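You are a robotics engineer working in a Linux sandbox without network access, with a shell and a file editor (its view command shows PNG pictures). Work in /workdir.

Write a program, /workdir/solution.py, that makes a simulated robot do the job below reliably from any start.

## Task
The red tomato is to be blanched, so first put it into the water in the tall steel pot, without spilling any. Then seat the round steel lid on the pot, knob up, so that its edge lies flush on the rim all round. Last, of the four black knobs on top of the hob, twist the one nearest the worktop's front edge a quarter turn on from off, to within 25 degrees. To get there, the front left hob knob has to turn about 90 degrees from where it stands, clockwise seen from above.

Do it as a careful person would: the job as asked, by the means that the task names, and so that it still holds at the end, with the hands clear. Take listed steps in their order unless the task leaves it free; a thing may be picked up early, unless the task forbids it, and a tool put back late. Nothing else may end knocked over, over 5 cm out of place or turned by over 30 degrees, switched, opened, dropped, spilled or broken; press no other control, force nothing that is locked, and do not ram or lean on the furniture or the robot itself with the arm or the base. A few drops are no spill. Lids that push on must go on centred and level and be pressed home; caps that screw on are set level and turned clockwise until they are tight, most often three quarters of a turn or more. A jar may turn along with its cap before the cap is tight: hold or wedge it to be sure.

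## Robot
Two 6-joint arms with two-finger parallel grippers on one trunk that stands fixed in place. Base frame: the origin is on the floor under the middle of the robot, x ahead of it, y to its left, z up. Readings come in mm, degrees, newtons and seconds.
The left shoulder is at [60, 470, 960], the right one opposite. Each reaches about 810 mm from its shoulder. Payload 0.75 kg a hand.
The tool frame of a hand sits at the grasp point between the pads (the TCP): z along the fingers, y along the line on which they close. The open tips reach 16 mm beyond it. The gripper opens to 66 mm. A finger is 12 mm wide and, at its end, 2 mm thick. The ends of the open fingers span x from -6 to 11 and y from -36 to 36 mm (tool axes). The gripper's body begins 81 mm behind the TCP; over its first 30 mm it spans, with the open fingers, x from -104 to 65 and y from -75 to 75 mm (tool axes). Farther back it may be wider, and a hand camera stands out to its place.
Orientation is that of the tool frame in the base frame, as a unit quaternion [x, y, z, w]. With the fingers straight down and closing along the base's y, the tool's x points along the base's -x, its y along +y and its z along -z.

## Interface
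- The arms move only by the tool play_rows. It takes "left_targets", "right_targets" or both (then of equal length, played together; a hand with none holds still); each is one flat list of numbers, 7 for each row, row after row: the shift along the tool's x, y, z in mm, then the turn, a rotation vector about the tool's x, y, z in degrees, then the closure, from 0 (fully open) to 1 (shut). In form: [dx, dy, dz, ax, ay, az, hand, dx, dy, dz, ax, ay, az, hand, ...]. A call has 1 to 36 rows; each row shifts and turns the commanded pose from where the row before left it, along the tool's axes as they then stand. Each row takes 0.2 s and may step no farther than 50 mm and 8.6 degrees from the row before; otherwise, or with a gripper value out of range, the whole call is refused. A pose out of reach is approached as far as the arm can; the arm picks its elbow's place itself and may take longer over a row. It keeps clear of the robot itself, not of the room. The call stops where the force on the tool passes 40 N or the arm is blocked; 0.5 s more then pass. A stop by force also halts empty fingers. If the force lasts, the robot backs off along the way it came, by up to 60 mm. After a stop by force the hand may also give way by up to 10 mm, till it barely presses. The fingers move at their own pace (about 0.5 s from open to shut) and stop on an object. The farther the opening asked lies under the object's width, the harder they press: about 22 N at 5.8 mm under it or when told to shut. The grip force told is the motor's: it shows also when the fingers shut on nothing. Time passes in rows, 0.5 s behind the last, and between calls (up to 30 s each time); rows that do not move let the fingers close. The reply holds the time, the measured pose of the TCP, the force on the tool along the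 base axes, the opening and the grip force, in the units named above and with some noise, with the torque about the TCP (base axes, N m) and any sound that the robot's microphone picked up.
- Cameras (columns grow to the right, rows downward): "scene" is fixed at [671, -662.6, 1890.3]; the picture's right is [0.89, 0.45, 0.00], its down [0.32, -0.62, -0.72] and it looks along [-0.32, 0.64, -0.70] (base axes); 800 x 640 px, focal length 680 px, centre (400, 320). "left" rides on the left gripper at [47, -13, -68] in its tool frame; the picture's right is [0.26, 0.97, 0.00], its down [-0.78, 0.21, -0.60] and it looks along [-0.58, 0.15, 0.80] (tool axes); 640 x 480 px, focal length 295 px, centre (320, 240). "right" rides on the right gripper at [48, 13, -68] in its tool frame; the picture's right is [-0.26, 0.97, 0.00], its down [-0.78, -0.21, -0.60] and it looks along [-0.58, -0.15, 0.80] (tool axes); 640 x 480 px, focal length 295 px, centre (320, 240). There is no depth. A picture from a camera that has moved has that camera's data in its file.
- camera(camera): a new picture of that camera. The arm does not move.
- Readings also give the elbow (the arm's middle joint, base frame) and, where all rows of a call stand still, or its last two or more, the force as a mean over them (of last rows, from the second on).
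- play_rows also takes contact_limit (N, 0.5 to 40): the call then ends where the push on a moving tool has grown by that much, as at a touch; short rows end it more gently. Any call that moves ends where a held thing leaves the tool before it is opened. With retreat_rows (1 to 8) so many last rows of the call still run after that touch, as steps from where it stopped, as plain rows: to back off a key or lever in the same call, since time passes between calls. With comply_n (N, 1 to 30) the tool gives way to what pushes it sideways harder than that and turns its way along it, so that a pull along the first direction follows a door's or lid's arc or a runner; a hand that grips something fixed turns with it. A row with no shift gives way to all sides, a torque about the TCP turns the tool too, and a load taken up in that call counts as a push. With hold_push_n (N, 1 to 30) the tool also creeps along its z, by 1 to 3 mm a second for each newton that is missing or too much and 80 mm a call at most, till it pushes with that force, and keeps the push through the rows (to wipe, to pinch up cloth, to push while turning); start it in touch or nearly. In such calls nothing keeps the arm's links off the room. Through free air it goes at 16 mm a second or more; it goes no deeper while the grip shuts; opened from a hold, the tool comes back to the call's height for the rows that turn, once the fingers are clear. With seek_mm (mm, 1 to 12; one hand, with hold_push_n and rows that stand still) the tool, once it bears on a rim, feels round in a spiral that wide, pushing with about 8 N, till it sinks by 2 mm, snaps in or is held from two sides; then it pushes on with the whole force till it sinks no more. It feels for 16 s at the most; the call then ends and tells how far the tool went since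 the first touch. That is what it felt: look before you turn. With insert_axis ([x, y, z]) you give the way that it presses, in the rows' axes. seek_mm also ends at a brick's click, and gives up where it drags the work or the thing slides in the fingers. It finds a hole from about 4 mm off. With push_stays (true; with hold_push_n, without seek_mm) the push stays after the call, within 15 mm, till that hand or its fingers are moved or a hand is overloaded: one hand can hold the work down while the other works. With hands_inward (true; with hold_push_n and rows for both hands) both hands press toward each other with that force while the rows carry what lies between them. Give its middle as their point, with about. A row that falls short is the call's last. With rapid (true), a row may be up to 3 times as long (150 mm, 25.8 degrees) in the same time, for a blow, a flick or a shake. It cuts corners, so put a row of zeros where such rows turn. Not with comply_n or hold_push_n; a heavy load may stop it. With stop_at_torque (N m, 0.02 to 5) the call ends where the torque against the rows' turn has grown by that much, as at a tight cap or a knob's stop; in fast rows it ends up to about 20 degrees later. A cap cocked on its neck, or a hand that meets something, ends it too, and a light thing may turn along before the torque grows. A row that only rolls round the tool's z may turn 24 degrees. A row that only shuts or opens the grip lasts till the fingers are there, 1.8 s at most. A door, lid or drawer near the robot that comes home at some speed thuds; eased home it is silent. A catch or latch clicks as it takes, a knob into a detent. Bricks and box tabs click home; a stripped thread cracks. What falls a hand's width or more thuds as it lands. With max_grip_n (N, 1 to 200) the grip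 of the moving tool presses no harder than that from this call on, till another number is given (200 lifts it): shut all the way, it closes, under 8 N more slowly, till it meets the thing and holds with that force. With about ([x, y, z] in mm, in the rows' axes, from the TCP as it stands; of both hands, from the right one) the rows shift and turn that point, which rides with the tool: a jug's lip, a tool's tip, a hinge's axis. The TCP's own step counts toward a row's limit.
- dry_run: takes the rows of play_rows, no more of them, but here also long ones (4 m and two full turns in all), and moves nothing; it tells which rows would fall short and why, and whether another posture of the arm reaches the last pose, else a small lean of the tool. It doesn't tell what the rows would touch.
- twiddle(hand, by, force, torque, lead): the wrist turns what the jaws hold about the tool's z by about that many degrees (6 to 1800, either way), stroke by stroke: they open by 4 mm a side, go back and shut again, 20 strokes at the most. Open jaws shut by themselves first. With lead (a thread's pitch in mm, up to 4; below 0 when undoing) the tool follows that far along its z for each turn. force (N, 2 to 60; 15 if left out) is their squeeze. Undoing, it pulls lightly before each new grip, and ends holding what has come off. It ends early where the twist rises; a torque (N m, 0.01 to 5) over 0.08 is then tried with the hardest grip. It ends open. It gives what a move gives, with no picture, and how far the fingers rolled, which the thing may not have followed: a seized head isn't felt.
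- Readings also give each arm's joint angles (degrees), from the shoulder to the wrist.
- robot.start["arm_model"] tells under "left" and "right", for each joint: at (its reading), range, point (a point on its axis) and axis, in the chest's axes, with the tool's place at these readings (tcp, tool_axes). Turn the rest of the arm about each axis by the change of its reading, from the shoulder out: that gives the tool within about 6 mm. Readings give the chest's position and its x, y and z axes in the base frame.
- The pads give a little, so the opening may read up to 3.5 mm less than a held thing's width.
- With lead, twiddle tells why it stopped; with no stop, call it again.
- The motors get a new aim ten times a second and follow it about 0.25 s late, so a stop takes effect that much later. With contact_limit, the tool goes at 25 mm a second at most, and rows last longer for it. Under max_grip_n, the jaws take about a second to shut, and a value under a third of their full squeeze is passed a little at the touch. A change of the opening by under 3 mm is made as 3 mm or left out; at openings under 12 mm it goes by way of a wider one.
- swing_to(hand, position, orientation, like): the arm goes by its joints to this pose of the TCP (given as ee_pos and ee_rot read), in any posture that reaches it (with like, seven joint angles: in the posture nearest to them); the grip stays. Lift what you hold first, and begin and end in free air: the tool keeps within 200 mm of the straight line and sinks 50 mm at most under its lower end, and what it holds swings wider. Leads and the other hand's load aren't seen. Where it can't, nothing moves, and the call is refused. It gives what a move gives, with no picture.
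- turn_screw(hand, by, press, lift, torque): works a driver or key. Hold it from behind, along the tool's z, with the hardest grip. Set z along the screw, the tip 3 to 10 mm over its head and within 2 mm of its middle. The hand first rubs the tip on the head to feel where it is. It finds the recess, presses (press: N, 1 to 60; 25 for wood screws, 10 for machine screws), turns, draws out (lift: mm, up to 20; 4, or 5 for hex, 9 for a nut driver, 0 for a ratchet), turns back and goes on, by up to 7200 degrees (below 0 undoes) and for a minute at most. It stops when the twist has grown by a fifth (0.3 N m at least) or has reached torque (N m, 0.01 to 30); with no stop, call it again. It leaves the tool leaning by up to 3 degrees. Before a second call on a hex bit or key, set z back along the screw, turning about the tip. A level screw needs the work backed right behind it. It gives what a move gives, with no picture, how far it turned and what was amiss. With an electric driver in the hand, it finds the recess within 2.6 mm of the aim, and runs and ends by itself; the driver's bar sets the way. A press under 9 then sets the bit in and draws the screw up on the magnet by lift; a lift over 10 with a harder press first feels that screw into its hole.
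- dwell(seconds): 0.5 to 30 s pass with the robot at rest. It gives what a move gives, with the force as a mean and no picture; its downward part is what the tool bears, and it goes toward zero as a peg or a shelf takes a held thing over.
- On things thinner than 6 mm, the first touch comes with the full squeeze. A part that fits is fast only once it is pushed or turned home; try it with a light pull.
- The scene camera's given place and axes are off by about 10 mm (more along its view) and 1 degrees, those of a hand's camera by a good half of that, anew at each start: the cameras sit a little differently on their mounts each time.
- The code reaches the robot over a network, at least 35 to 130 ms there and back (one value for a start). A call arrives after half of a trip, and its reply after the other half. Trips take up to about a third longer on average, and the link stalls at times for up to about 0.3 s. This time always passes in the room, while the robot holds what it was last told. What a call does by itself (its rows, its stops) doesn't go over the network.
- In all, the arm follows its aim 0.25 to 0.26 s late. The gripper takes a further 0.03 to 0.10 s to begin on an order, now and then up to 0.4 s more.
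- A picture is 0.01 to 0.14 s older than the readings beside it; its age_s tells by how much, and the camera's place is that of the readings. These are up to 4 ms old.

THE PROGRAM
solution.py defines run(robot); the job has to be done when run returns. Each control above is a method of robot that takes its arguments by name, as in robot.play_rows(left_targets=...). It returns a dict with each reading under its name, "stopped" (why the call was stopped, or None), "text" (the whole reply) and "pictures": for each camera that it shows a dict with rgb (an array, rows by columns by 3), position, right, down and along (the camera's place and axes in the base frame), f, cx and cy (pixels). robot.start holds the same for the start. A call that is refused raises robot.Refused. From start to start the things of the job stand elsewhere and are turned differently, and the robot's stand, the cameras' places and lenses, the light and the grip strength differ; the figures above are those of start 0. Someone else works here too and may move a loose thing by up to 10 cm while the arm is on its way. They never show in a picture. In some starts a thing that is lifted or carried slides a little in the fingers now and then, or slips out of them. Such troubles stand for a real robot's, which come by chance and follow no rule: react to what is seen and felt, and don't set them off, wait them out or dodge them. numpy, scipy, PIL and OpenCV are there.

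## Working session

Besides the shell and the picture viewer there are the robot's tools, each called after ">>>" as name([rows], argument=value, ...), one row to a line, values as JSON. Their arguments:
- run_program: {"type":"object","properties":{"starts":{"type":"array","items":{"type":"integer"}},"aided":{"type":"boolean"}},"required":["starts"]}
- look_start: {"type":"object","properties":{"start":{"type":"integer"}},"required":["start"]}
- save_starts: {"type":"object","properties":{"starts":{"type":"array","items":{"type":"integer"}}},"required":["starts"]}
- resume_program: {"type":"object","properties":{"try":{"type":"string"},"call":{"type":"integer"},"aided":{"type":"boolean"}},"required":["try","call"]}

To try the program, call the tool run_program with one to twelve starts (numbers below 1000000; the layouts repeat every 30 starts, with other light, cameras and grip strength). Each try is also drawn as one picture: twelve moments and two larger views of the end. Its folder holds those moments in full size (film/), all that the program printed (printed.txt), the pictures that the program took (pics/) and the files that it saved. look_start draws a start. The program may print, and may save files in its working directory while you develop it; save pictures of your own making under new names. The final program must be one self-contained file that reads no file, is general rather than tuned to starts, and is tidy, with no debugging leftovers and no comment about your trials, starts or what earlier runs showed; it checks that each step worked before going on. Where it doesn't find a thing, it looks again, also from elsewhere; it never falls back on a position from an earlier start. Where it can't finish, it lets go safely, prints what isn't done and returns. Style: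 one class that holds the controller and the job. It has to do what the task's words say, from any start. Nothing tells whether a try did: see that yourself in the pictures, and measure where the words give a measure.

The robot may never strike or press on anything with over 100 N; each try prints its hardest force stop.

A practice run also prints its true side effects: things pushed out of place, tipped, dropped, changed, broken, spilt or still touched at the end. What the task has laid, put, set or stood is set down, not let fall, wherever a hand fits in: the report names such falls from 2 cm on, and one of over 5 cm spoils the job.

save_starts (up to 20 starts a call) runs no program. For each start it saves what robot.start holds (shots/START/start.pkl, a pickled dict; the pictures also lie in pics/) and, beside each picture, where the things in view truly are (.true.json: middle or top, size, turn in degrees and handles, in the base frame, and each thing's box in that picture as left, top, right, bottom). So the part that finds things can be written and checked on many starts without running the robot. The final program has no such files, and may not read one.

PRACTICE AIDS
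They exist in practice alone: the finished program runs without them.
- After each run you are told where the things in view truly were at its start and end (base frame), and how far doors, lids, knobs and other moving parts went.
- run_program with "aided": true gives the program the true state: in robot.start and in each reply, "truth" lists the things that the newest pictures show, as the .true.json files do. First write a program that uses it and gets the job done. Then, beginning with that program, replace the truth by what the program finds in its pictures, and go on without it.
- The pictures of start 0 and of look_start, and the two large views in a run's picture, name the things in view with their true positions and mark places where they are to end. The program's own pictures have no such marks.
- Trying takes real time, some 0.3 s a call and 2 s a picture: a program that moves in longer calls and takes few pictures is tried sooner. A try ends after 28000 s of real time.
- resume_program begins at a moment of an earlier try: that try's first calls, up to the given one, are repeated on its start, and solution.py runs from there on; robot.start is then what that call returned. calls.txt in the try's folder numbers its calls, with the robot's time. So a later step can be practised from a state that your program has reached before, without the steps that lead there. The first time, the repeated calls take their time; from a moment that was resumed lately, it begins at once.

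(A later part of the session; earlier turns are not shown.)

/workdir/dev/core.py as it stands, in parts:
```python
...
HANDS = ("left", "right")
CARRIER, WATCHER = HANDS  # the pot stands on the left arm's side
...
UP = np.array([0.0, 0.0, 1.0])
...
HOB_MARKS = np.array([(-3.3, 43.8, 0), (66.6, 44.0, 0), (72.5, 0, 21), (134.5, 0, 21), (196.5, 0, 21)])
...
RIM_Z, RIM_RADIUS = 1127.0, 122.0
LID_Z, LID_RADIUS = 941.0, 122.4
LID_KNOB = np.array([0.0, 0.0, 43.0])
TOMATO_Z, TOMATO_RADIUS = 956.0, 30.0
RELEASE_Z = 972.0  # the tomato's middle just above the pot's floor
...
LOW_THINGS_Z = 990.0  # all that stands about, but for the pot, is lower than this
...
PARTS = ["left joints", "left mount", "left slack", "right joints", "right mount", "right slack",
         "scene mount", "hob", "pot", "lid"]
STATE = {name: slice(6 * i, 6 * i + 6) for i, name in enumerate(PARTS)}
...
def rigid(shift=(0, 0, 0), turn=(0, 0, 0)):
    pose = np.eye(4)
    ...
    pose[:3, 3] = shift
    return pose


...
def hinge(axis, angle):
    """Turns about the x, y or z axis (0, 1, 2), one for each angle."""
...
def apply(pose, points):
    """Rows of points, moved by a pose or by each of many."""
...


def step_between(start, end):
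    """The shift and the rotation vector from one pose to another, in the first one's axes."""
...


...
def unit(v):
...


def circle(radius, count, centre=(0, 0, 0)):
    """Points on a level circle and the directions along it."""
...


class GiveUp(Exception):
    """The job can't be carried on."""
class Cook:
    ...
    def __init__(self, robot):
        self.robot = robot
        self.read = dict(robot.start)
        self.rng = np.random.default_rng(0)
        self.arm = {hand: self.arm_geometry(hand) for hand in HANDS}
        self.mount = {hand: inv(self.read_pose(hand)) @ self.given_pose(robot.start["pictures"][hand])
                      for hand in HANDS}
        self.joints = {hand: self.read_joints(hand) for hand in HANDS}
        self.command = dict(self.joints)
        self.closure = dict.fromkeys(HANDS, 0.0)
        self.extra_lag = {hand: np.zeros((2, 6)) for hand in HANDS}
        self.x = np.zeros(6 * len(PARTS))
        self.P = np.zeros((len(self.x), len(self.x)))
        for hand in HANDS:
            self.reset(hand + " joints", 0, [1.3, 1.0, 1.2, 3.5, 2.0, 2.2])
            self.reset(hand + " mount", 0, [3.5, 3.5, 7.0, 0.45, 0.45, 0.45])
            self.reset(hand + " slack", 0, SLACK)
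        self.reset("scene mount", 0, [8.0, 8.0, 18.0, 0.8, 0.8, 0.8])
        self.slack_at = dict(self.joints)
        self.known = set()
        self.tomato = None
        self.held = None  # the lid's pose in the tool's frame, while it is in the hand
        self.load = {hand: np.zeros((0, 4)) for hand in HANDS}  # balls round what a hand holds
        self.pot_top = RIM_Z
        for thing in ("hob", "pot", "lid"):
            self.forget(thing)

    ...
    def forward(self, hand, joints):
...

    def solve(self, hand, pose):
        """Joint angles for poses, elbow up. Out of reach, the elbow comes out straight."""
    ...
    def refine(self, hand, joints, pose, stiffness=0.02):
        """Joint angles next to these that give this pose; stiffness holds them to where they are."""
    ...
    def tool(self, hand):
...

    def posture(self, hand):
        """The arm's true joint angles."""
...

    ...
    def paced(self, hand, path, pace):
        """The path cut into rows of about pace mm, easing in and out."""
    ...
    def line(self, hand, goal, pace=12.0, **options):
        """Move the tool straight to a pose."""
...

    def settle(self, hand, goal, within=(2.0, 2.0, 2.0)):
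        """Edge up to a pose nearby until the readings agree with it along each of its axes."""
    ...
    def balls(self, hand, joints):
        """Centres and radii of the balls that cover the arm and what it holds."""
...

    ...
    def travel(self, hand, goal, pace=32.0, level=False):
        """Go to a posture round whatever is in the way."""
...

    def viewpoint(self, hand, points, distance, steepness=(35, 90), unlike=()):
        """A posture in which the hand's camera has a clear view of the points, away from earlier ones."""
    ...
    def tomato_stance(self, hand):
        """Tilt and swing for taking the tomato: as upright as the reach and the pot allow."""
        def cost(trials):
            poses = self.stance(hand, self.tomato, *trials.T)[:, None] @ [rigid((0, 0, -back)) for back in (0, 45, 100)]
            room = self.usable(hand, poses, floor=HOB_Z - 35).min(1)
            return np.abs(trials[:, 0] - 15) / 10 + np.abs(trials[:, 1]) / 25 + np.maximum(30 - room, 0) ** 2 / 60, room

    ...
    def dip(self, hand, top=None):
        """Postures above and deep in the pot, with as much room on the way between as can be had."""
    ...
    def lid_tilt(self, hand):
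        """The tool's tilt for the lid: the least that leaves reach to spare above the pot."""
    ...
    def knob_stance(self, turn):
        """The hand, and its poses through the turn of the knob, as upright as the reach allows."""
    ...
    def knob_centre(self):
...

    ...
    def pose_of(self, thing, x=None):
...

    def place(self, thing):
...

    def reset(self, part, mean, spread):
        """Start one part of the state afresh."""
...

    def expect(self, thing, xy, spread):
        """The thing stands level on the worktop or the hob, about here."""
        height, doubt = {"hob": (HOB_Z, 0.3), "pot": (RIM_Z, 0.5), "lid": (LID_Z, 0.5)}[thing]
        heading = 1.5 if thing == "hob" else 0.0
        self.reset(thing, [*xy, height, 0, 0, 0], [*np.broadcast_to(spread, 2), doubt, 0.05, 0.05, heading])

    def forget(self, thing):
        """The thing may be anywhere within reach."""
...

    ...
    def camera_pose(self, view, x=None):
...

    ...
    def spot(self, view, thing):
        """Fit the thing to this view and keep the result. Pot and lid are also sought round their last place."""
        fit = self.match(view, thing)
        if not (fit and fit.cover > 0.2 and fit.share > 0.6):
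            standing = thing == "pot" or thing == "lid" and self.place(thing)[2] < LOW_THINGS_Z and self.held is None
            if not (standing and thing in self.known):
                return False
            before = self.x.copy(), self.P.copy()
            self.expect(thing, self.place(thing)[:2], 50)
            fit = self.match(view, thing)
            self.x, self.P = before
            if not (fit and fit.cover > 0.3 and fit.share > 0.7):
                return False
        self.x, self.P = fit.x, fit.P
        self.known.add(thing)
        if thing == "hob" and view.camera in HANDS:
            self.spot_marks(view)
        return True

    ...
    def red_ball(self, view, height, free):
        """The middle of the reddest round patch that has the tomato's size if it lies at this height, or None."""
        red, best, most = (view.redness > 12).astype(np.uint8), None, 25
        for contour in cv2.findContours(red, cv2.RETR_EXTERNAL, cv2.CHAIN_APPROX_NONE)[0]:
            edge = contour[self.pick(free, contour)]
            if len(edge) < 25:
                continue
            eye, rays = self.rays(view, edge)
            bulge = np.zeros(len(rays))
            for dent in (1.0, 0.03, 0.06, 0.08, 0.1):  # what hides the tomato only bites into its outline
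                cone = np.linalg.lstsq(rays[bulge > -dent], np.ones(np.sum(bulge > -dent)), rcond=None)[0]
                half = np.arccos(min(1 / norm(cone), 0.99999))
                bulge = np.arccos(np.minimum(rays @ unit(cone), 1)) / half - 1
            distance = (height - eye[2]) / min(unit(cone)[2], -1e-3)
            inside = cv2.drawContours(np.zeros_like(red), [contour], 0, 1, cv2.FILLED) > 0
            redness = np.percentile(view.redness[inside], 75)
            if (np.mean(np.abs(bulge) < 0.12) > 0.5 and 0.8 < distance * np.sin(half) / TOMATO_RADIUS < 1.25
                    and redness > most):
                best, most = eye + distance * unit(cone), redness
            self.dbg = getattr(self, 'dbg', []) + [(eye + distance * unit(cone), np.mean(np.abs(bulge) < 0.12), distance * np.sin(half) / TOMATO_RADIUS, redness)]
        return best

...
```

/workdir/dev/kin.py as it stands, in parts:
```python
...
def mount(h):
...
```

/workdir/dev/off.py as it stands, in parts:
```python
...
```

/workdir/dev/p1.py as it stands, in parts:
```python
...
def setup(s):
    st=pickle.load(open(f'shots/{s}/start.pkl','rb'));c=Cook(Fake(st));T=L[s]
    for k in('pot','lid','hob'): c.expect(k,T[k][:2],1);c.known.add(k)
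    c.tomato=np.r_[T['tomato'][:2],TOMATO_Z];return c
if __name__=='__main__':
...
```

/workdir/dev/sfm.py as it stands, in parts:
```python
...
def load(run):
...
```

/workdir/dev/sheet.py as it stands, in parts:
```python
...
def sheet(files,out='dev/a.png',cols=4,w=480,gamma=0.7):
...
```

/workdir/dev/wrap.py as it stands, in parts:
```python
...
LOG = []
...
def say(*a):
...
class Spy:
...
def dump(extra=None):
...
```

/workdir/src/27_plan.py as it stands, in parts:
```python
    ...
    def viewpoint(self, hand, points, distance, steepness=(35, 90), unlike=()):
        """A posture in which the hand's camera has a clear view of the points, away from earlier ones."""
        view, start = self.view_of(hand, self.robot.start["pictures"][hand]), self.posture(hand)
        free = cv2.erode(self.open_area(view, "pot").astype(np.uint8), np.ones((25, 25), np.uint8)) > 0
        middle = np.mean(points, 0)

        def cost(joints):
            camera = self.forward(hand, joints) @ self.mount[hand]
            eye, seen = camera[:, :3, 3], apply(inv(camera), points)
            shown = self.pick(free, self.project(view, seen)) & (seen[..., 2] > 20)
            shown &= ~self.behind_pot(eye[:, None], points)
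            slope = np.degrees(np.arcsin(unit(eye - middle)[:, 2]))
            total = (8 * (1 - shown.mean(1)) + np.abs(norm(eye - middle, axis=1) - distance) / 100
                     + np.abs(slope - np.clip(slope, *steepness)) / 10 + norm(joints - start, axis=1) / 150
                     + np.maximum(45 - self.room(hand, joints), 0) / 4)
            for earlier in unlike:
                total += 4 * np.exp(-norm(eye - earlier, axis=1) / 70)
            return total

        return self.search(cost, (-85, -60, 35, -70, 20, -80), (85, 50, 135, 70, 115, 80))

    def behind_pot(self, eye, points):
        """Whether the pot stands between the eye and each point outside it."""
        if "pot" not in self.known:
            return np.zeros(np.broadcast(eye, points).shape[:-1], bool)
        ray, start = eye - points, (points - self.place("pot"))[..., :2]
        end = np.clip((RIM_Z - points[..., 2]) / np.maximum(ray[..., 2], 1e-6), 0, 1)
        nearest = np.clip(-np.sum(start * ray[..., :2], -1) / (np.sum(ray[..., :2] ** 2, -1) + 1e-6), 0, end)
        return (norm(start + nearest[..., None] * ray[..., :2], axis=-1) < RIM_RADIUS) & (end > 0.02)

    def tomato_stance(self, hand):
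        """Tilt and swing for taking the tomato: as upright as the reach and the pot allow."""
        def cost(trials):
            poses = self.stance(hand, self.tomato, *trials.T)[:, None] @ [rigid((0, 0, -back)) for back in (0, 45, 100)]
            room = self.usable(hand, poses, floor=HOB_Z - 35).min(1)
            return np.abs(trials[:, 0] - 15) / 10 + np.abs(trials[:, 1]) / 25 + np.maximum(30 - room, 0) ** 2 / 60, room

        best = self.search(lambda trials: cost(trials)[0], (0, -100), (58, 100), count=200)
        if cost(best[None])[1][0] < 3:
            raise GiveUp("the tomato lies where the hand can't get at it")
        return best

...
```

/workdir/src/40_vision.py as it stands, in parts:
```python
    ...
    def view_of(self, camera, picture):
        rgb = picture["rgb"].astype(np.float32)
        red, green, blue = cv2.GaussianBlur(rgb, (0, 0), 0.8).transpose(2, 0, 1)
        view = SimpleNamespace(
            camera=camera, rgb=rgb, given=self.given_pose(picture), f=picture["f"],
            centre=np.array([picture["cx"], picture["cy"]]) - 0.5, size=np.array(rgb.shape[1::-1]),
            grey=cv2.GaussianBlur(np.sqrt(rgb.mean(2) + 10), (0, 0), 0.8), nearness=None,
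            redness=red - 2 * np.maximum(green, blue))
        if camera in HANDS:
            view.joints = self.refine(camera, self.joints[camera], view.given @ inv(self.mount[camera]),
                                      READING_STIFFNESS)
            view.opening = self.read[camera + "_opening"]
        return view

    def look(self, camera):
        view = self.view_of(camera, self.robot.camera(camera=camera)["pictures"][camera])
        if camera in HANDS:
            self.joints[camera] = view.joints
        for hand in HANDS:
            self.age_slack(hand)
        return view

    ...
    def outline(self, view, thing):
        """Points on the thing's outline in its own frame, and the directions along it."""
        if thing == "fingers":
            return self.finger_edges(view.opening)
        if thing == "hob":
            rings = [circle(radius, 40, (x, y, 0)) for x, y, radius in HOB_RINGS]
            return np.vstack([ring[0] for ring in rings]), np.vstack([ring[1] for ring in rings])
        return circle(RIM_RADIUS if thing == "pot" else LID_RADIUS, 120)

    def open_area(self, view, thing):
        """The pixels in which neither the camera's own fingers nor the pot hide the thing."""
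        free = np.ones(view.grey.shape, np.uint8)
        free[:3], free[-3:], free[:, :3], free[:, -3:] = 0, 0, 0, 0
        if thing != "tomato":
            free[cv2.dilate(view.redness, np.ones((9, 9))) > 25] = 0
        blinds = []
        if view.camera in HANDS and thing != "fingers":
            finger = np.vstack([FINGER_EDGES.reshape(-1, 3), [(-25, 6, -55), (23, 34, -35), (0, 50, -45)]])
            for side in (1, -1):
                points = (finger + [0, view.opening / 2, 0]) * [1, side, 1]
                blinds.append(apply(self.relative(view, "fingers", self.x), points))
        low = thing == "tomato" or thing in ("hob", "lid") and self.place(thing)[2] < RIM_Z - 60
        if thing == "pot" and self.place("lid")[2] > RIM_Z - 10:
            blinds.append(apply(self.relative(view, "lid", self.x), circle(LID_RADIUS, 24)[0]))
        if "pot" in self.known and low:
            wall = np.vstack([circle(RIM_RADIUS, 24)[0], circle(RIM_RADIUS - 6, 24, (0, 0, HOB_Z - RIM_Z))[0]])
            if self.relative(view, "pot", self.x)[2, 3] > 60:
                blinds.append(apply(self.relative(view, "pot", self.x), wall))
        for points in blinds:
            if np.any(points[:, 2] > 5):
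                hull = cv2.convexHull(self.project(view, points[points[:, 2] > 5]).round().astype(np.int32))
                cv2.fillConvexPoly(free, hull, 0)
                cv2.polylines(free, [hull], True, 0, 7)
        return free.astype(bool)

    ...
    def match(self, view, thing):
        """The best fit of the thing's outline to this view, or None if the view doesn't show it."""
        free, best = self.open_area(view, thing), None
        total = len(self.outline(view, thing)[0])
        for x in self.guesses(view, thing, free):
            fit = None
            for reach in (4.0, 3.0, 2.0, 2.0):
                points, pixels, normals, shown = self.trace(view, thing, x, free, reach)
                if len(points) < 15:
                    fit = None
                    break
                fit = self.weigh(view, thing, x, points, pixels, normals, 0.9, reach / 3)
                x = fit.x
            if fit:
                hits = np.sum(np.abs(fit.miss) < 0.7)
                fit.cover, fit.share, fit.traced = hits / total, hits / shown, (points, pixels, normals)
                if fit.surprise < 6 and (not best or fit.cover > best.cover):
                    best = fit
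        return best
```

```bash
cd /workdir && python3 - <<'E'
def sub(f,a,b,n=1):
    s=open(f).read(); assert s.count(a)>=1,(f,a); s=s.replace(a,b) if n==0 else s.replace(a,b,n); open(f,'w').write(s)
s=open('src/45_find.py').read()
s=s[:s.index('            self.dbg =')]+'        return best\n'
open('src/45_find.py','w').write(s)
sub('src/45_find.py','None, 25\n','None, 45\n')
sub('src/45_find.py','> 0.5 and 0.8 < distance * np.sin(half) / TOMATO_RADIUS < 1.25','> 0.6 and 0.8 < distance * np.sin(half) / TOMATO_RADIUS < 1.25')
sub('src/45_find.py','''        fit = self.match(view, thing)
        if not (fit''','''        if thing == "tomato":
            found = self.red_ball(view, TOMATO_Z, self.open_area(view, thing))
            if found is None or self.in_pot(found):
                return False
            self.expect(thing, found[:2], 0)
            self.known.add(thing)
            return True
        fit = self.match(view, thing)
        if not (fit''')
sub('src/00_head.py','956.0, 30.0','956.0, 31.0')
sub('src/00_head.py','"hob", "pot", "lid"]','"hob", "pot", "lid", "tomato"]')
sub('src/00_head.py','LID_KNOB = ','SEATED_Z = RIM_Z + 2.0  # of the lid\'s edge on the rim\nLID_KNOB = ')
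sub('src/10_init.py','        self.tomato = None\n','')
sub('src/10_init.py','("hob", "pot", "lid")','("hob", "pot", "lid", "tomato")')
sub('src/27_plan.py','self.tomato,','self.place("tomato"),')
sub('src/30_filter.py','"lid": (LID_Z, 0.5)}[thing]','"lid": (LID_Z, 0.5),\n                         "tomato": (TOMATO_Z, 0.0)}[thing]')
sub('src/40_vision.py','''        return circle(RIM_RADIUS if thing == "pot" else LID_RADIUS, 120)''','''        return circle({"pot": RIM_RADIUS, "lid": LID_RADIUS, "tomato": TOMATO_RADIUS}[thing], 120)''')
E
cat >> src/45_find.py <<'E'

    def in_pot(self, point):
        return "pot" in self.known and norm((point - self.place("pot"))[:2]) < RIM_RADIUS

    def find(self, hand, thing, distance=260.0):
        """Look at the thing with the hand's camera: where it was, from several sides, then all along the worktop."""
        points = self.outline(None, thing)[0][::8]
        if thing == "hob":
            points = np.vstack([points[:10], HOB_MARKS])
        eyes = []
        for farther in (0, 40, 100) if thing in self.known else ():
            self.travel(hand, self.viewpoint(hand, apply(self.pose_of(thing), points), distance + farther, unlike=eyes))
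            view = self.look(hand)
            if self.spot(view, thing):
                return view
            eyes.append(self.camera_pose(view)[:3, 3])
            self.spot(self.look("scene"), thing)
        last = self.place(thing)
        self.forget(thing)
        for y in sorted(range(-250, 800, 200), key=lambda y: abs(y - last[1])):
            self.expect(thing, (470, y), 110)
            self.travel(hand, self.viewpoint(hand, apply(self.pose_of(thing), points), 380))
            view = self.look(hand)
            if self.spot(view, thing):
                return view
        raise GiveUp("can't find the " + thing)
E
cat > src/50_job.py <<'E'

    # --------------------------------------------------------------- the job

    def survey(self):
        """Find the things, and learn from them how arms and cameras truly stand."""
        view = self.view_of("scene", self.robot.start["pictures"]["scene"])
        if self.spot(view, "pot"):
            self.expect("hob", self.place("pot")[:2] - (70, 380), (120, 150))
        for thing in ("hob", "lid", "tomato"):
            self.spot(view, thing)
        for hand in HANDS:
            for tilt in (60, 72, 48):
                self.swing(hand, self.stance(hand, self.arm[hand].shoulder + (340, 0, 260), tilt))
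                if self.spot(self.look(hand), "fingers"):
                    break
        for hand, thing in ((WATCHER, "hob"), (CARRIER, "pot"), (CARRIER, "lid"), (CARRIER, "hob")):
            self.find(hand, thing)

    def close_in(self, hand, thing, stages):
        """Go through the poses that stages() gives, looking again at each; False if the thing has gone from there."""
        self.travel(hand, self.solve(hand, stages()[0]))
        for stage in range(1, len(stages())):
            before = self.place(thing)
            seen = self.spot(self.look(hand), thing)
            if not seen and stage == 1 or norm(self.place(thing) - before) > 15:
                return False
            goal = stages()[stage]
            if not (self.line(hand, goal) and self.settle(hand, goal, (2.5, 1.5, 2.5))):
                return False
        return True

    def withdraw(self, hand, back=45.0):
        """Open the hand and draw it back along its fingers, and up out of the low things."""
        self.grip(hand, 0.0)
        self.load[hand] = np.zeros((0, 4))
        self.line(hand, self.tool(hand) @ rigid((0, 0, -back)))
        self.rise(hand)

    def rise(self, hand):
        """Go straight up till all of the hand and its load is above the low things."""
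        centres, radii = self.balls(hand, self.posture(hand))
        lack = LOW_THINGS_Z + 10 - np.min(centres[:, 2] - radii)
        return lack < 0 or self.line(hand, rigid(lack * UP) @ self.tool(hand), pace=18.0)

    def holds(self, hand, width):
        return abs(self.read[hand + "_opening"] - width) < 0.2 * width

    def take_tomato(self):
        tilt, swing = self.tomato_stance(CARRIER)

        def stages():
            grasp = self.stance(CARRIER, self.place("tomato"), tilt, swing)
            return [grasp @ rigid((0, 0, -back)) for back in (100, 45, 3)]

        if self.close_in(CARRIER, "tomato", stages):
            self.grip(CARRIER, 1.0, max_grip_n=5.0)
            self.load[CARRIER] = np.array([(0, 0, 3, TOMATO_RADIUS + 2)])
            if self.holds(CARRIER, 56) and self.rise(CARRIER) and self.holds(CARRIER, 56):
                return True
        return False

    def lower_tomato(self):
        """Take the tomato down into the water and let it go there."""
        for _ in range(3):
            self.travel(CARRIER, self.dip(CARRIER)[0])
            if not self.holds(CARRIER, 56):
                return
            before = self.place("pot")
            if not (self.spot(self.look(CARRIER), "pot") or self.spot(self.look("scene"), "pot")):
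                self.find(CARRIER, "pot")
            elif norm(self.place("pot") - before) < 12:
                break
        high, deep, room = self.dip(CARRIER, self.posture(CARRIER))
        if room < 3:
            raise GiveUp("the hand doesn't fit into the pot")
        self.drive(CARRIER, self.paced(CARRIER, np.linspace(high, deep, 12), 14.0))
        self.grip(CARRIER, 0.0)
        self.load[CARRIER] = np.zeros((0, 4))
        self.drive(CARRIER, self.paced(CARRIER, np.linspace(self.posture(CARRIER), high, 12), 18.0))

    def tomato_in_pot(self):
        eyes = []
        for _ in range(3):
            view = self.look(CARRIER)
            found = self.red_ball(view, RELEASE_Z, self.open_area(view, "pot floor"))
            if found is not None and self.in_pot(found):
                return True
            eyes.append(self.camera_pose(view)[:3, 3])
            floor = circle(60, 8, self.place("pot") * (1, 1, 0) + RELEASE_Z * UP)[0]
            self.travel(CARRIER, self.viewpoint(CARRIER, floor, 330, (75, 90), eyes))
        return False

    def blanch_tomato(self):
        for _ in range(6):
            self.find(CARRIER, "tomato", 220)
            if self.take_tomato():
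                self.lower_tomato()
                if self.tomato_in_pot():
                    return
            else:
                self.withdraw(CARRIER)
        raise GiveUp("the tomato got away each time")

    def take_lid(self):
        tilt = self.lid_tilt(CARRIER)

        def stages():
            knob = apply(self.pose_of("lid"), [LID_KNOB])[0]
            return [self.stance(CARRIER, knob, lean) @ rigid((0, 0, -back))
                    for lean, back in ((min(tilt, 30), 100), (tilt, 45), (tilt, 0))]

        if not self.close_in(CARRIER, "lid", stages):
            return False
        self.grip(CARRIER, 1.0, max_grip_n=200.0)
        if not self.holds(CARRIER, 39):
            return False
        self.held = inv(self.tool(CARRIER)) @ self.pose_of("lid")
        self.reset("lid", 0, [3, 3, 3, 2, 2, 0])
        ring = apply(self.held, circle(LID_RADIUS - 10, 36)[0])
        self.load[CARRIER] = np.c_[ring, np.full(len(ring), 11.0)]
        return self.rise(CARRIER) and self.holds(CARRIER, 39)

    def lid_over_pot(self, gap):
        """The tool's pose that holds the lid level, this far above its seat."""
        grip = inv(self.tool(CARRIER)) @ self.pose_of("lid")
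        seat = self.place("pot") + (SEATED_Z - RIM_Z + gap) * UP
        tilt = np.degrees(np.arccos(-grip[2, 2]))
        lid = self.stance(CARRIER, seat, tilt) @ grip
        lid = rigid(turn=np.degrees(np.cross(lid[:3, 2], UP))) @ lid
        lid[:3, 3] = seat
        return lid @ inv(grip)

    def watch_pot(self):
        """Put the free hand's camera where it sees the rim from the side."""
        rim = circle(RIM_RADIUS, 12, self.place("pot") + 10 * UP)[0]
        self.travel(WATCHER, self.viewpoint(WATCHER, rim, 350, (18, 28)))
        self.spot(self.look(WATCHER), "pot")

    def seat_lid(self):
        self.watch_pot()
        for _ in range(4):
            self.find(CARRIER, "lid")
            if self.take_lid():
                break
            self.withdraw(CARRIER)
        for camera in (CARRIER, "scene"):
            self.spot(self.look(camera), "lid")
        self.travel(CARRIER, self.solve(CARRIER, self.lid_over_pot(35)), pace=22.0, level=True)
        for gap in (16, -6):
            for camera in (CARRIER, WATCHER, "scene"):
                view = self.look(camera)
                self.spot(view, "lid")
                self.spot(view, "pot")
            goal = self.lid_over_pot(gap)
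            self.line(CARRIER, goal, pace=5.0, learn=gap > 0)
            if gap > 0:
                self.settle(CARRIER, goal, (1.5, 1.5, 2.5))
        lid, self.held = self.pose_of("lid"), None
        self.reset("lid", step_between(np.eye(4), lid), [3, 3, 3, 2, 2, 0])
        self.withdraw(CARRIER)
        self.pot_top = RIM_Z + 52
        self.find(CARRIER, "lid")
        for camera in (WATCHER, "scene"):
            self.spot(self.look(camera), "lid")

    def turn_knob(self):
        hand, stance = self.knob_stance(90)
        self.park(HANDS[hand == "left"])
        self.knob_angle(self.find(hand, "hob", 200))
        self.grip(hand, 0.25)

        def stages():
            return [self.stance(hand, self.knob_centre(), *stance) @ rigid((0, 0, -back)) for back in (100, 45, 0)]

        if self.close_in(hand, "hob", stages):
            self.grip(hand, 1.0, max_grip_n=200.0)
            path, first = [self.posture(hand)], self.tool(hand)
            for turn in np.linspace(0, 90, 16)[1:]:
                pose = hinge(2, -turn) @ first
                pose[:3, 3] = first[:3, 3]
                path.append(self.refine(hand, path[-1], pose))
            self.drive(hand, self.paced(hand, np.array(path), 27.0), learn=False)
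            self.grip(hand, 0.25)
            self.line(hand, self.tool(hand) @ rigid((0, 0, -45)))
        self.withdraw(hand)
        self.knob_angle(self.find(hand, "hob", 200))

    def park(self, hand):
        self.travel(hand, self.solve(hand, self.stance(hand, self.arm[hand].shoulder + (240, 0, 280), 10)))

    def work(self):
        self.survey()
        self.blanch_tomato()
        self.seat_lid()
        self.turn_knob()
        for hand in HANDS:
            self.park(hand)
E
cat > dev/job.py <<'E'
NAMES={'pot':'stock pot','lid':'stock pot lid','hob':'front left hob knob','tomato':'tomato'}
class Dev(Cook):
    V = []; T = {}; last = None
    def truth(s):
        t = LOG[-1][2].get('truth') or []
        if isinstance(t, dict): t = t.get('things', [])
        for x in t:
            for k, v in NAMES.items():
                if x['name'] == v: s.T[k] = np.array(x.get('centre', x.get('top')))
    def note(s, r):
        super().note(r); s.truth()
    def view_of(s, camera, picture):
        s.truth(); v = super().view_of(camera, picture); v.n = s.robot.n; return v
    def match(s, view, thing):
        f = super().match(view, thing); s.last.append(f); return f
    def spot(s, view, thing):
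        s.last = []; before = pickle.dumps({k: v for k, v in s.__dict__.items() if k not in ('robot', 'read', 'last')})
        p0 = s.place(thing) if thing != 'fingers' else 0
        ok = super().spot(view, thing)
        o = '  %d see %s %s %s ' % (view.n, view.camera, thing, 'ok' if ok else 'NO') + ' '.join('None' if f is None else '%.2f/%.2f/%.1f' % (f.cover, f.share, f.surprise) for f in s.last)
        if thing != 'fingers' and ok:
            o += ' moved %s' % (s.place(thing) - p0).round(1)
            if thing in s.T: o += ' err %s' % (s.place(thing) - s.T[thing] * [1, 1, thing == 'lid']).round(1)
            if thing == 'lid': o += ' tilt %s' % np.degrees(s.pose_of('lid')[:2, 2]).round(1)
            if thing == 'lid' and s.place('lid')[2] > 1100: o += ' rel %s' % (s.place('lid') - s.place('pot')).round(1)
        say(o); s.V.append((view.n, view.camera, thing, ok, before, s.last, getattr(view, 'opening', None))); return ok
    def knob_angle(s, view):
        a = super().knob_angle(view); say('  knob angle', a); return a
    def drive(s, hand, path, **kw):
        goal = s.forward(hand, path[-1]); ok = super().drive(hand, path, **kw); t = s.tool(hand)
        say(s.robot.n, 't%.0f' % s.read['clock'], hand, 'rows', len(path), 'to', goal[:3, 3].round(), 'tilt %.0f' % np.degrees(np.arccos(-goal[2, 2])), 'miss', (t[:3, 3] - goal[:3, 3]).round(1), 'F', np.round(s.read[hand + '_wrist_force']), 'w', s.read[hand + '_opening'], '' if ok else 'FAILED')
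        return ok
    def grip(s, hand, closure, **kw):
        r = super().grip(hand, closure, **kw); say(s.robot.n, 'grip', hand, closure, s.read[hand + '_opening'], s.read[hand + '_grasp_force']); return r
def traced(name):
    def f(s, *a, **k):
        say('==', name, *[x for x in a if isinstance(x, str)]); r = getattr(Cook, name)(s, *a, **k)
        if isinstance(r, (bool, np.bool_)): say('==', name, '->', r)
        return r
    return f
for _n in 'survey find take_tomato lower_tomato tomato_in_pot seat_lid take_lid place_lid lid_is_seated turn_knob twist_knob withdraw park let_go'.split():
    if hasattr(Cook, _n): setattr(Dev, _n, traced(_n))
def run(robot):
    spy = Spy(robot); c = spy.cook = Dev(spy)
    try:
        c.work()
    finally:
        say('end', spy.n, c.read['clock'], 'cpu', time.process_time()); dump(c.V)
E
cat > dev/mk.sh <<'E'
#!/bin/bash
cd /workdir; ./dev/build.sh; cat dev/core.py dev/wrap.py dev/job.py > solution.py; python3 -m py_compile solution.py; rm -rf __pycache__
E
chmod +x dev/mk.sh; sed -i 's/        if thing != "tomato":/        if thing not in ("tomato", "pot floor"):/' src/40_vision.py; ./dev/mk.sh; python3 -c "
import pickle
L=pickle.load(open('runs/006_start0/log.pkl','rb'))[0]
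print(L[0][2]['truth'] if 'truth' in L[0][2] else L[0][2].keys())
print([ (l[0],list(l[2].keys())) for l in L if l[0]=='camera'][0])"
```

```text
[{'name': 'tomato', 'centre': [294.0, 161.0, 955.0], 'size': [62.0, 62.0, 50.0], 'yaw': -91.0, 'tilt': 6, 'foot_top_z': [926.0, 984.0]}, {'name': 'stock pot', 'centre': [461.0, 353.0, 1032.0], 'size': [308.0, 243.0, 191.0], 'yaw': 175.0, 'tilt': 0, 'foot_top_z': [936.0, 1127.0], 'handles': [[312.0, 366.0, 1097.0], [610.0, 340.0, 1097.0]]}, {'name': 'stock pot lid', 'centre': [411.0, 726.0, 960.0], 'size': [245.0, 245.0, 60.0], 'yaw': 107.0, 'tilt': 0, 'foot_top_z': [930.0, 990.0], 'handles': [[411.0, 726.0, 984.0]]}, {'name': 'front left hob knob', 'centre': [375.0, -18.0, 945.0], 'handles': [[375.0, -18.0, 948.0]], 'moves': 'turns', 'axis': [0.0, 0.0, -1.0], 'pivot': [375.0, -18.0, 936.0], 'now': 0.0, 'shut_open': [0.0, 165.0]}, {'name': 'dial', 'centre': [500.0, -200.0, 978.0], 'moves': 'turns', 'axis': [0.0, 0.0, -1.0], 'pivot': [500.0, -200.0, 969.0], 'now': 0.0, 'shut_open': [0.0, 355.0]}, {'name': 'kitchen timer', 'centre': [500.0, -200.0, 947.0], 'size': [62.0, 62.0, 34.0], 'yaw': -90.0, 'tilt': 0, 'foot_top_z': [930.0, 964.0]}, {'name': 'oven glove', 'centre': [239.0, 225.0, 767.0], 'size': [194.0, 46.0, 236.0], 'yaw': -90.0, 'tilt': 4, 'foot_top_z': [648.0, 887.0]}]Traceback (most recent call last):
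  File "<string>", line 5, in <module>
    print([ (l[0],list(l[2].keys())) for l in L if l[0]=='camera'][0])
          ~~~~~~~~~~~~~~~~~~~~~~~~~~~~~~~~~~~~~~~~~~~~~~~~~~~~~~~~^^^
IndexError: list index out of range
```

>>> run_program(starts=[0], aided=true)

```text
start 0: the program crashed; ended at 100 s after 54 calls; force stops 0; side effects: none; picture: runs/007_start0/film.png
truly, at the start (base frame, mm): tomato middle [294.0, 161.0, 955.0], turned -91.0 degrees; stock pot middle [461.0, 353.0, 1032.0], turned 175.0 degrees; stock pot lid middle [411.0, 726.0, 960.0], turned 107.0 degrees; front left hob knob middle [375.0, -18.0, 945.0], turned to 0.0 degrees (shut 0.0, open 165.0); dial middle [500.0, -200.0, 978.0], turned to 0.0 degrees (shut 0.0, open 355.0); kitchen timer middle [500.0, -200.0, 947.0], turned -90.0 degrees; oven glove middle [239.0, 225.0, 767.0], turned -90.0 degrees
truly, at the end (base frame, mm): stock pot middle [461.0, 353.0, 1032.0], turned 175.0 degrees; stock pot lid middle [411.0, 726.0, 960.0], turned 107.0 degrees; front left hob knob middle [375.0, -18.0, 945.0], turned to 0.0 degrees (shut 0.0, open 165.0); back left hob knob middle [437.0, -18.0, 945.0], turned to 0.0 degrees (shut 0.0, open 165.0); back right hob knob middle [499.0, -18.0, 945.0], turned to 0.0 degrees (shut 0.0, open 165.0); dial middle [500.0, -200.0, 978.0], turned to 0.0 degrees (shut 0.0, open 355.0); front right hob knob middle [561.0, -18.0, 945.0], turned to 0.0 degrees (shut 0.0, open 165.0); kitchen timer middle [500.0, -200.0, 947.0], turned -90.0 degrees; lower microwave power dial middle [530.0, 930.0, 1110.0], turned to 180.0 degrees (shut 0.0, open 180.0); lower microwave timer dial middle [530.0, 930.0, 1028.0], turned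 to 0.0 degrees (shut 0.0, open 300.0); oven glove middle [239.0, 225.0, 767.0], turned -90.0 degrees; upper microwave timer dial middle [515.0, 959.0, 1280.0], turned to 0.0 degrees (shut 0.0, open 300.0); upper microwave power dial middle [515.0, 959.0, 1362.0], turned to 180.0 degrees (shut 0.0, open 180.0)
truly, parts that move: front left hob knob turns from 0 (shut) to 165 (open) degrees: 0 at the start, 0 to 0 on the way, 0 at the end; dial turns from 0 (shut) to 355 (open) degrees: 0 at the start, 0 to 0 on the way, 0 at the end; back left hob knob turns from 0 (shut) to 165 (open) degrees: 0 at the start, 0 to 0 on the way, 0 at the end; back right hob knob turns from 0 (shut) to 165 (open) degrees: 0 at the start, 0 to 0 on the way, 0 at the end; front right hob knob turns from 0 (shut) to 165 (open) degrees: 0 at the start, 0 to 0 on the way, 0 at the end; lower microwave power dial turns from 0 (shut) to 180 (open) degrees: 180 at the start, 180 to 180 on the way, 180 at the end; lower microwave timer dial turns from 0 (shut) to 300 (open) degrees: 0 at the start, 0 to 0 on the way, 0 at the end; upper microwave timer dial turns from 0 (shut) to 300 (open) degrees: 0 at the start, 0 to 0 on the way, 0 at the end
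Traceback (most recent call last):
  File "solution.py", line 1160, in run
    c.work()
    ~~~~~~^^
  File "solution.py", line 1089, in work
    self.blanch_tomato()
    ~~~~~~~~~~~~~~~~~~^^
  File "solution.py", line 991, in blanch_tomato
    self.find(CARRIER, "tomato", 220)
    ~~~~~~~~~^^^^^^^^^^^^^^^^^^^^^^^^
  File "solution.py", line 1151, in f
    say('==', name, *[x for x in a if isinstance(x, str)]); r = getattr(Cook, name)(s, *a, **k)
                                                                ~~~~~~~~~~~~~~~~~~~^^^^^^^^^^^^
  File "solution.py", line 896, in find
    raise GiveUp("can't find the " + thing)
<run_path>.GiveUp: can't find the tomato
```

```bash
cd /workdir && cat runs/007_start0/out.txt | cut -c1-170
```

```text
== survey
  0 see scene pot ok 0.78/0.82/1.1 moved [-21.8 197.6  -0. ] err [  -2.8   -5.4 1127. ]
  0 see scene hob ok 0.72/0.97/1.2 moved [-17.8  13.8  -0. ] err [ -4.6  -0.7 936. ]
  0 see scene lid ok 0.54/1.00/1.8 moved [-68.9 573.4   0. ] err [  0.1  -2.6 -19. ] tilt [0. 0.]
  0 see scene tomato ok  moved [-189.4   10.4    0. ] err [ -3.4  -0.6 956. ]
  2 see left fingers ok 0.99/0.99/2.4
  4 see right fingers ok 1.00/1.00/2.4
== find right hob
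5 t11 right rows 17 to [ 403.  -53. 1077.] tilt 43 miss [ 0.7 -1.5 -0.7] F [-14. -11.  -6.] w 66.0 
  6 see right hob ok 0.57/0.85/2.5 moved [5.6 2.5 0. ] err [  2.    1.3 936. ]
== find left pot
7 t16 left rows 16 to [ 306.  378. 1247.] tilt 64 miss [ 2.2  1.7 -0.3] F [6. 1. 5.] w 66.0 
  8 see left pot ok 0.93/0.97/1.6 moved [-8.4  4.4 -0.1] err [  -1.9    3.9 1127. ]
== find left lid
9 t20 left rows 12 to [ 394.  643. 1166.] tilt 49 miss [-0.8  1.4 -4.4] F [ -7. -10.  -9.] w 66.0 
  10 see left lid ok 0.88/0.88/1.0 moved [-4.6 -2.7 -0. ] err [ -5.    1.2 -19. ] tilt [-0.  0.]
== find left hob
11 t26 left rows 20 to [ 378.  117. 1213.] tilt 55 miss [1.2 1.6 0.2] F [-12.   9.  -9.] w 66.0 
  12 see left hob ok 0.46/0.99/0.9 moved [-1.   0.5 -0. ] err [ -5.    2.6 936. ]
== find left tomato
13 t29 left rows 10 to [ 231.  124. 1076.] tilt 12 miss [ 0.1 -0.   0.8] F [1. 1. 4.] w 66.0 
  14 see left tomato ok  moved [-2.1  1.4  0. ] err [ -5.5   0.9 956. ]
== take_tomato
15 t32 left rows 8 to [ 264.  171. 1053.] tilt 15 miss [-0.1 -1.6  1.7] F [  8. -12.   6.] w 66.0 
  16 see left tomato ok  moved [-0.7  0.6  0. ] err [ -6.2   1.5 956. ]
17 t34 left rows 7 to [277. 166. 999.] tilt 15 miss [ 0.6 -0.5  0.5] F [-0. -0.  6.] w 66.0 
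  18 see left tomato ok  moved [-1.4  0.1  0. ] err [ -7.6   1.6 956. ]
19 t36 left rows 6 to [286. 163. 959.] tilt 15 miss [-0.8 -1.2  0.8] F [ 0. -3.  7.] w 66.0 
20 grip left 1.0 54.5 4.5
21 t41 left rows 7 to [ 286.  163. 1036.] tilt 15 miss [-1.1 -0.1 -0.6] F [ -1.  -1. -10.] w 54.5 
== take_tomato -> True
== lower_tomato
22 t46 left rows 14 to [ 462.  344. 1186.] tilt 31 miss [-0.8 -0.1 -1.3] F [ 1. -2.  5.] w 54.5 
  23 see left pot NO None 0.12/0.88/0.1
  24 see scene pot ok 0.73/0.79/0.5 moved [-0.1  0.   0. ] err [  -5.6    2.1 1127. ]
25 t52 left rows 18 to [465. 351. 972.] tilt 19 miss [0.  0.1 0. ] F [-4.  0.  2.] w 54.5 
26 grip left 0.0 65.5 0.2
27 t58 left rows 15 to [ 461.  344. 1185.] tilt 30 miss [-0.   0.2  0.4] F [ 1.  0. -9.] w 65.5 
== tomato_in_pot
29 t61 left rows 9 to [ 613.  394. 1310.] tilt 67 miss [-0.6 -0.3 -0.7] F [-18.   3. -16.] w 65.5 
31 t63 left rows 7 to [ 550.  248. 1304.] tilt 62 miss [-0.2 -1.6 -1. ] F [19. -9. 16.] w 65.5 
33 t66 left rows 10 to [ 472.  446. 1367.] tilt 61 miss [ 2.7 -0.7 -2.3] F [10. -2. 11.] w 65.5 
== tomato_in_pot -> False
== find left tomato
34 t71 left rows 18 to [ 256.  149. 1102.] tilt 13 miss [ 0.6 -0.9  0.8] F [ 2. -1.  4.] w 65.5 
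  35 see left tomato NO 
  36 see scene tomato NO 
37 t74 left rows 7 to [ 179.  256. 1066.] tilt 18 miss [-0.2  1.2  0.3] F [ 6. -9.  8.] w 65.5 
  38 see left tomato NO 
  39 see scene tomato NO 
40 t78 left rows 13 to [  83.   87. 1072.] tilt 6 miss [ 1.5 -0.8  1.7] F [ -1.  17. -10.] w 65.5 
  41 see left tomato NO 
  42 see scene tomato NO 
43 t80 left rows 7 to [ 222.  102. 1115.] tilt 8 miss [-1.7  0.3  2.4] F [-0. -1. -6.] w 65.5 
  44 see left tomato NO 
45 t82 left rows 6 to [ 338.  145. 1142.] tilt 17 miss [1.8 0.4 0.6] F [-6.  8. -5.] w 65.5 
  46 see left tomato NO 
47 t84 left rows 4 to [ 336.  124. 1172.] tilt 27 miss [ 0.5  2.1 -2.8] F [ 8. -9.  7.] w 65.5 
  48 see left tomato NO 
49 t88 left rows 14 to [ 368.  461. 1232.] tilt 31 miss [-0.1 -1.3 -1. ] F [ 8. -2.  7.] w 65.5 
  50 see left tomato NO 
51 t93 left rows 19 to [ 237.  -17. 1195.] tilt 40 miss [ 0.  -0.3 -0. ] F [-6. 11. -6.] w 65.5 
  52 see left tomato NO 
53 t100 left rows 23 to [ 448.  554. 1186.] tilt 19 miss [ 0.3  0.3 -3. ] F [-3. -1. -2.] w 65.5 
  54 see left tomato NO 
end 54 99.5 cpu 12.408936769
```

```bash
cd /workdir && ls runs/007_start0/pics | grep png | tr '\n' ' '; cat > dev/show.py <<'E'
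import sys,pickle,numpy as np,cv2
sys.path.insert(0,'dev')
from sheet import sheet
LOG,V=pickle.load(open(f'runs/{sys.argv[1]}/log.pkl','rb'));ims=[]
for n in map(int,sys.argv[4:]):
    for cam,p in LOG[n][2]['pictures'].items():
        im=np.ascontiguousarray(p['rgb'][...,::-1]).copy();cv2.putText(im,f'{n} {cam}',(5,25),0,.9,(0,255,0),2);ims.append(im)
sheet(ims,cols=int(sys.argv[2]),w=int(sys.argv[3]))
E
python3 dev/show.py 007_start0 3 480 16 18 23 28 30 32
```

```text
000_left.png 000_right.png 000_scene.png 002_left.png 005_right.png 007_right.png 010_left.png 012_left.png 015_left.png 017_left.png 020_left.png 022_left.png 029_left.png 030_scene.png 036_left.png 038_left.png 041_left.png 045_left.png 046_scene.png 048_left.png 049_scene.png 051_left.png 052_scene.png 054_left.png 056_left.png 059_left.png 061_left.png 064_left.png 067_left.png 
```

View /workdir/dev/a.png

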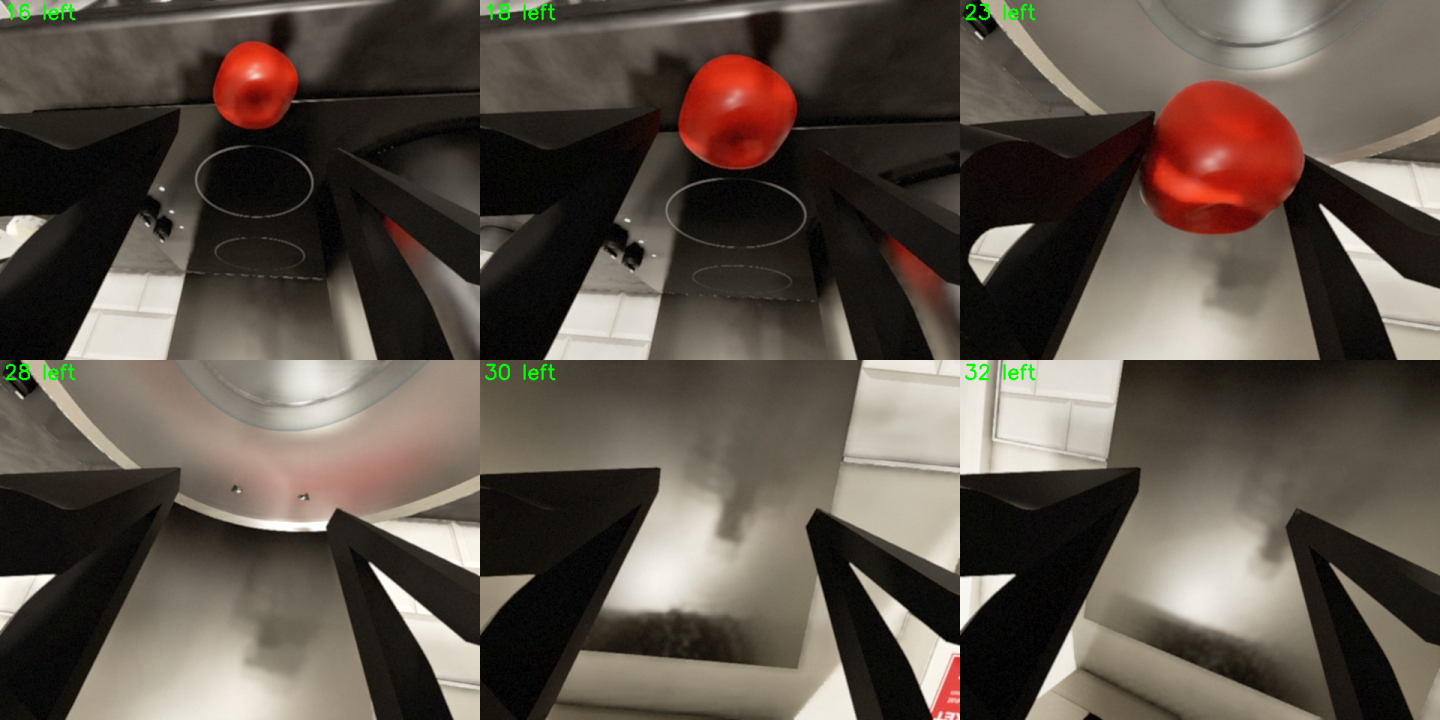

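```bash
cd /workdir && cat > dev/ed.py <<'E'
def sub(f,a,b,n=1):
    f='/workdir/src/'+f if '/' not in f else f
    s=open(f).read(); assert s.count(a)>=1,(f,a); s=s.replace(a,b) if n==0 else s.replace(a,b,n); open(f,'w').write(s)
def cut(f,a,b,new):
    f='/workdir/src/'+f if '/' not in f else f
    s=open(f).read(); i=s.index(a); j=s.index(b,i+1) if b else len(s); open(f,'w').write(s[:i]+new+s[j:])
E
python3 - <<'E'
import sys; sys.path.insert(0,'dev')
from ed import *
sub('27_plan.py','''            total = (8 * (1 - shown.mean(1)) + np.abs(norm(eye - middle, axis=1) - distance) / 100
''','''            aside = np.degrees(np.arccos(unit(seen.mean(1))[:, 2]))
            total = (8 * (1 - shown.mean(1)) + np.maximum(aside - 25, 0) / 10
                     + np.abs(norm(eye - middle, axis=1) - distance) / 100
''')
sub('27_plan.py','(-85, -60, 35, -70, 20, -80), (85, 50, 135, 70, 115, 80)','(-85, -60, 35, -70, 20, -150), (85, 50, 135, 70, 115, 150)')
cut('27_plan.py','    def behind_pot','    def tomato_stance','''    def behind_pot(self, eye, points):
        """Whether the pot's wall stands between the eye and each point."""
        if "pot" not in self.known:
            return np.zeros(np.broadcast(eye, points).shape[:-1], bool)
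        ray, start = (eye - points)[..., :2], (points - self.place("pot"))[..., :2]
        end = np.clip((RIM_Z - points[..., 2]) / np.maximum((eye - points)[..., 2], 1e-6), 0, 1)
        nearest = np.clip(-np.sum(start * ray, -1) / (np.sum(ray ** 2, -1) + 1e-6), 0, end)
        near, far = (norm(start + share[..., None] * ray, axis=-1) < RIM_RADIUS for share in (nearest, end))
        return np.where(norm(start, axis=-1) < RIM_RADIUS, ~far, near) & (end > 0.02)

''')
cut('50_job.py','    def tomato_in_pot','    def blanch_tomato','''    def tomato_in_pot(self):
        eyes = []
        for _ in range(3):
            floor = circle(50, 8, self.place("pot") * (1, 1, 0) + RELEASE_Z * UP)[0]
            self.travel(CARRIER, self.viewpoint(CARRIER, floor, 330, (55, 90), eyes))
            view = self.look(CARRIER)
            self.spot(view, "pot")
            found = self.red_ball(view, RELEASE_Z, self.open_area(view, "pot floor"))
            if found is not None and self.in_pot(found):
                return True
            eyes.append(self.camera_pose(view)[:3, 3])
        return False

''')
sub('dev/p1.py','c.tomato=np.r_[T[\'tomato\'][:2],TOMATO_Z]',"c.expect('tomato',T['tomato'][:2],0);c.known.add('tomato')")
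E
./dev/mk.sh; cat > dev/p2.py <<'E'
from p1 import *
for s in (0,4,8,19,28):
    c=setup(s);c.load['left']=np.array([(0,0,4,33.)]);hi,de,room=c.dip('left');c.load['left']=np.zeros((0,4));c.joints['left']=hi
    floor=circle(50,8,c.place('pot')*(1,1,0)+972*UP)[0];eyes=[]
    for k in range(2):
        t0=time.time();q=c.viewpoint('left',floor,330,(55,90),eyes);cam=c.forward('left',q)@c.mount['left'];eyes.append(cam[:3,3])
        print(s,q.round(),(cam[:3,3]-c.place('pot')).round(),np.degrees(np.arccos(unit(apply(inv(cam),floor).mean(0))[2])).round(),c.behind_pot(cam[:3,3],floor).sum(),round(time.time()-t0,2))
E
python3 dev/p2.py
```

```text
0 [-20. -16.  80.   3.  98.  -7.] [-177.   22.  126.] 22.0 0 0.09
0 [  9.   9.  50. -21. 115.  76.] [-47. 174. 130.] 25.0 0 0.08
4 [-31.  16.  48.  -8.  82. -81.] [-163.   45.  140.] 21.0 0 0.09
4 [ -12.   18.   61.  -46.   55. -136.] [ -9. 161. 135.] 5.0 0 0.08
8 [-26.  17.  48. -10.  69. -90.] [-126.   43.  149.] 25.0 0 0.09
8 [ -12.   10.   76.  -53.   32. -145.] [-38. 189. 151.] 18.0 0 0.09
19 [-40.   1.  61. -11.  99.  -8.] [-125.  101.  134.] 23.0 0 0.1
19 [-29.  19.  36. -13. 115.  67.] [  7. 167. 127.] 21.0 0 0.09
28 [-28.  19.  43. -12.  84. -64.] [-174.   47.  138.] 19.0 0 0.1
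28 [ -21.   13.   68.  -37.   37. -150.] [-50. 106. 151.] 16.0 0 0.09
```

>>> run_program(starts=[0], aided=true)

```text
start 0: the program ran to its end; ended at 153 s after 81 calls; force stops 0; side effects: none; picture: runs/008_start0/film.png
truly, at the start (base frame, mm): tomato middle [294.0, 161.0, 955.0], turned -91.0 degrees; stock pot middle [461.0, 353.0, 1032.0], turned 175.0 degrees; stock pot lid middle [411.0, 726.0, 960.0], turned 107.0 degrees; front left hob knob middle [375.0, -18.0, 945.0], turned to 0.0 degrees (shut 0.0, open 165.0); dial middle [500.0, -200.0, 978.0], turned to 0.0 degrees (shut 0.0, open 355.0); kitchen timer middle [500.0, -200.0, 947.0], turned -90.0 degrees; oven glove middle [239.0, 225.0, 767.0], turned -90.0 degrees
truly, at the end (base frame, mm): stock pot middle [461.0, 353.0, 1032.0], turned 175.0 degrees; stock pot lid middle [460.0, 354.0, 1150.0], turned 53.0 degrees; front left hob knob middle [375.0, -18.0, 945.0], turned to 89.8 degrees (shut 0.0, open 165.0); dial middle [500.0, -200.0, 978.0], turned to 0.0 degrees (shut 0.0, open 355.0); kitchen timer middle [500.0, -200.0, 947.0], turned -90.0 degrees
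truly, parts that move: front left hob knob turns from 0 (shut) to 165 (open) degrees: 0 at the start, 0 to 89.8 on the way, 89.8 at the end; dial turns from 0 (shut) to 355 (open) degrees: 0 at the start, 0 to 0 on the way, 0 at the end; back left hob knob turns from 0 (shut) to 165 (open) degrees: 0 at the start, 0 to 0 on the way, 0 at the end; back right hob knob turns from 0 (shut) to 165 (open) degrees: 0 at the start, 0 to 0 on the way, 0 at the end; front right hob knob turns from 0 (shut) to 165 (open) degrees: 0 at the start, 0 to 0 on the way, 0 at the end; lower microwave power dial turns from 0 (shut) to 180 (open) degrees: 180 at the start, 180 to 180 on the way, 180 at the end; lower microwave timer dial turns from 0 (shut) to 300 (open) degrees: 0 at the start, 0 to 0 on the way, 0 at the end; upper microwave timer dial turns from 0 (shut) to 300 (open) degrees: 0 at the start, 0 to 0 on the way, 0 at the end
```

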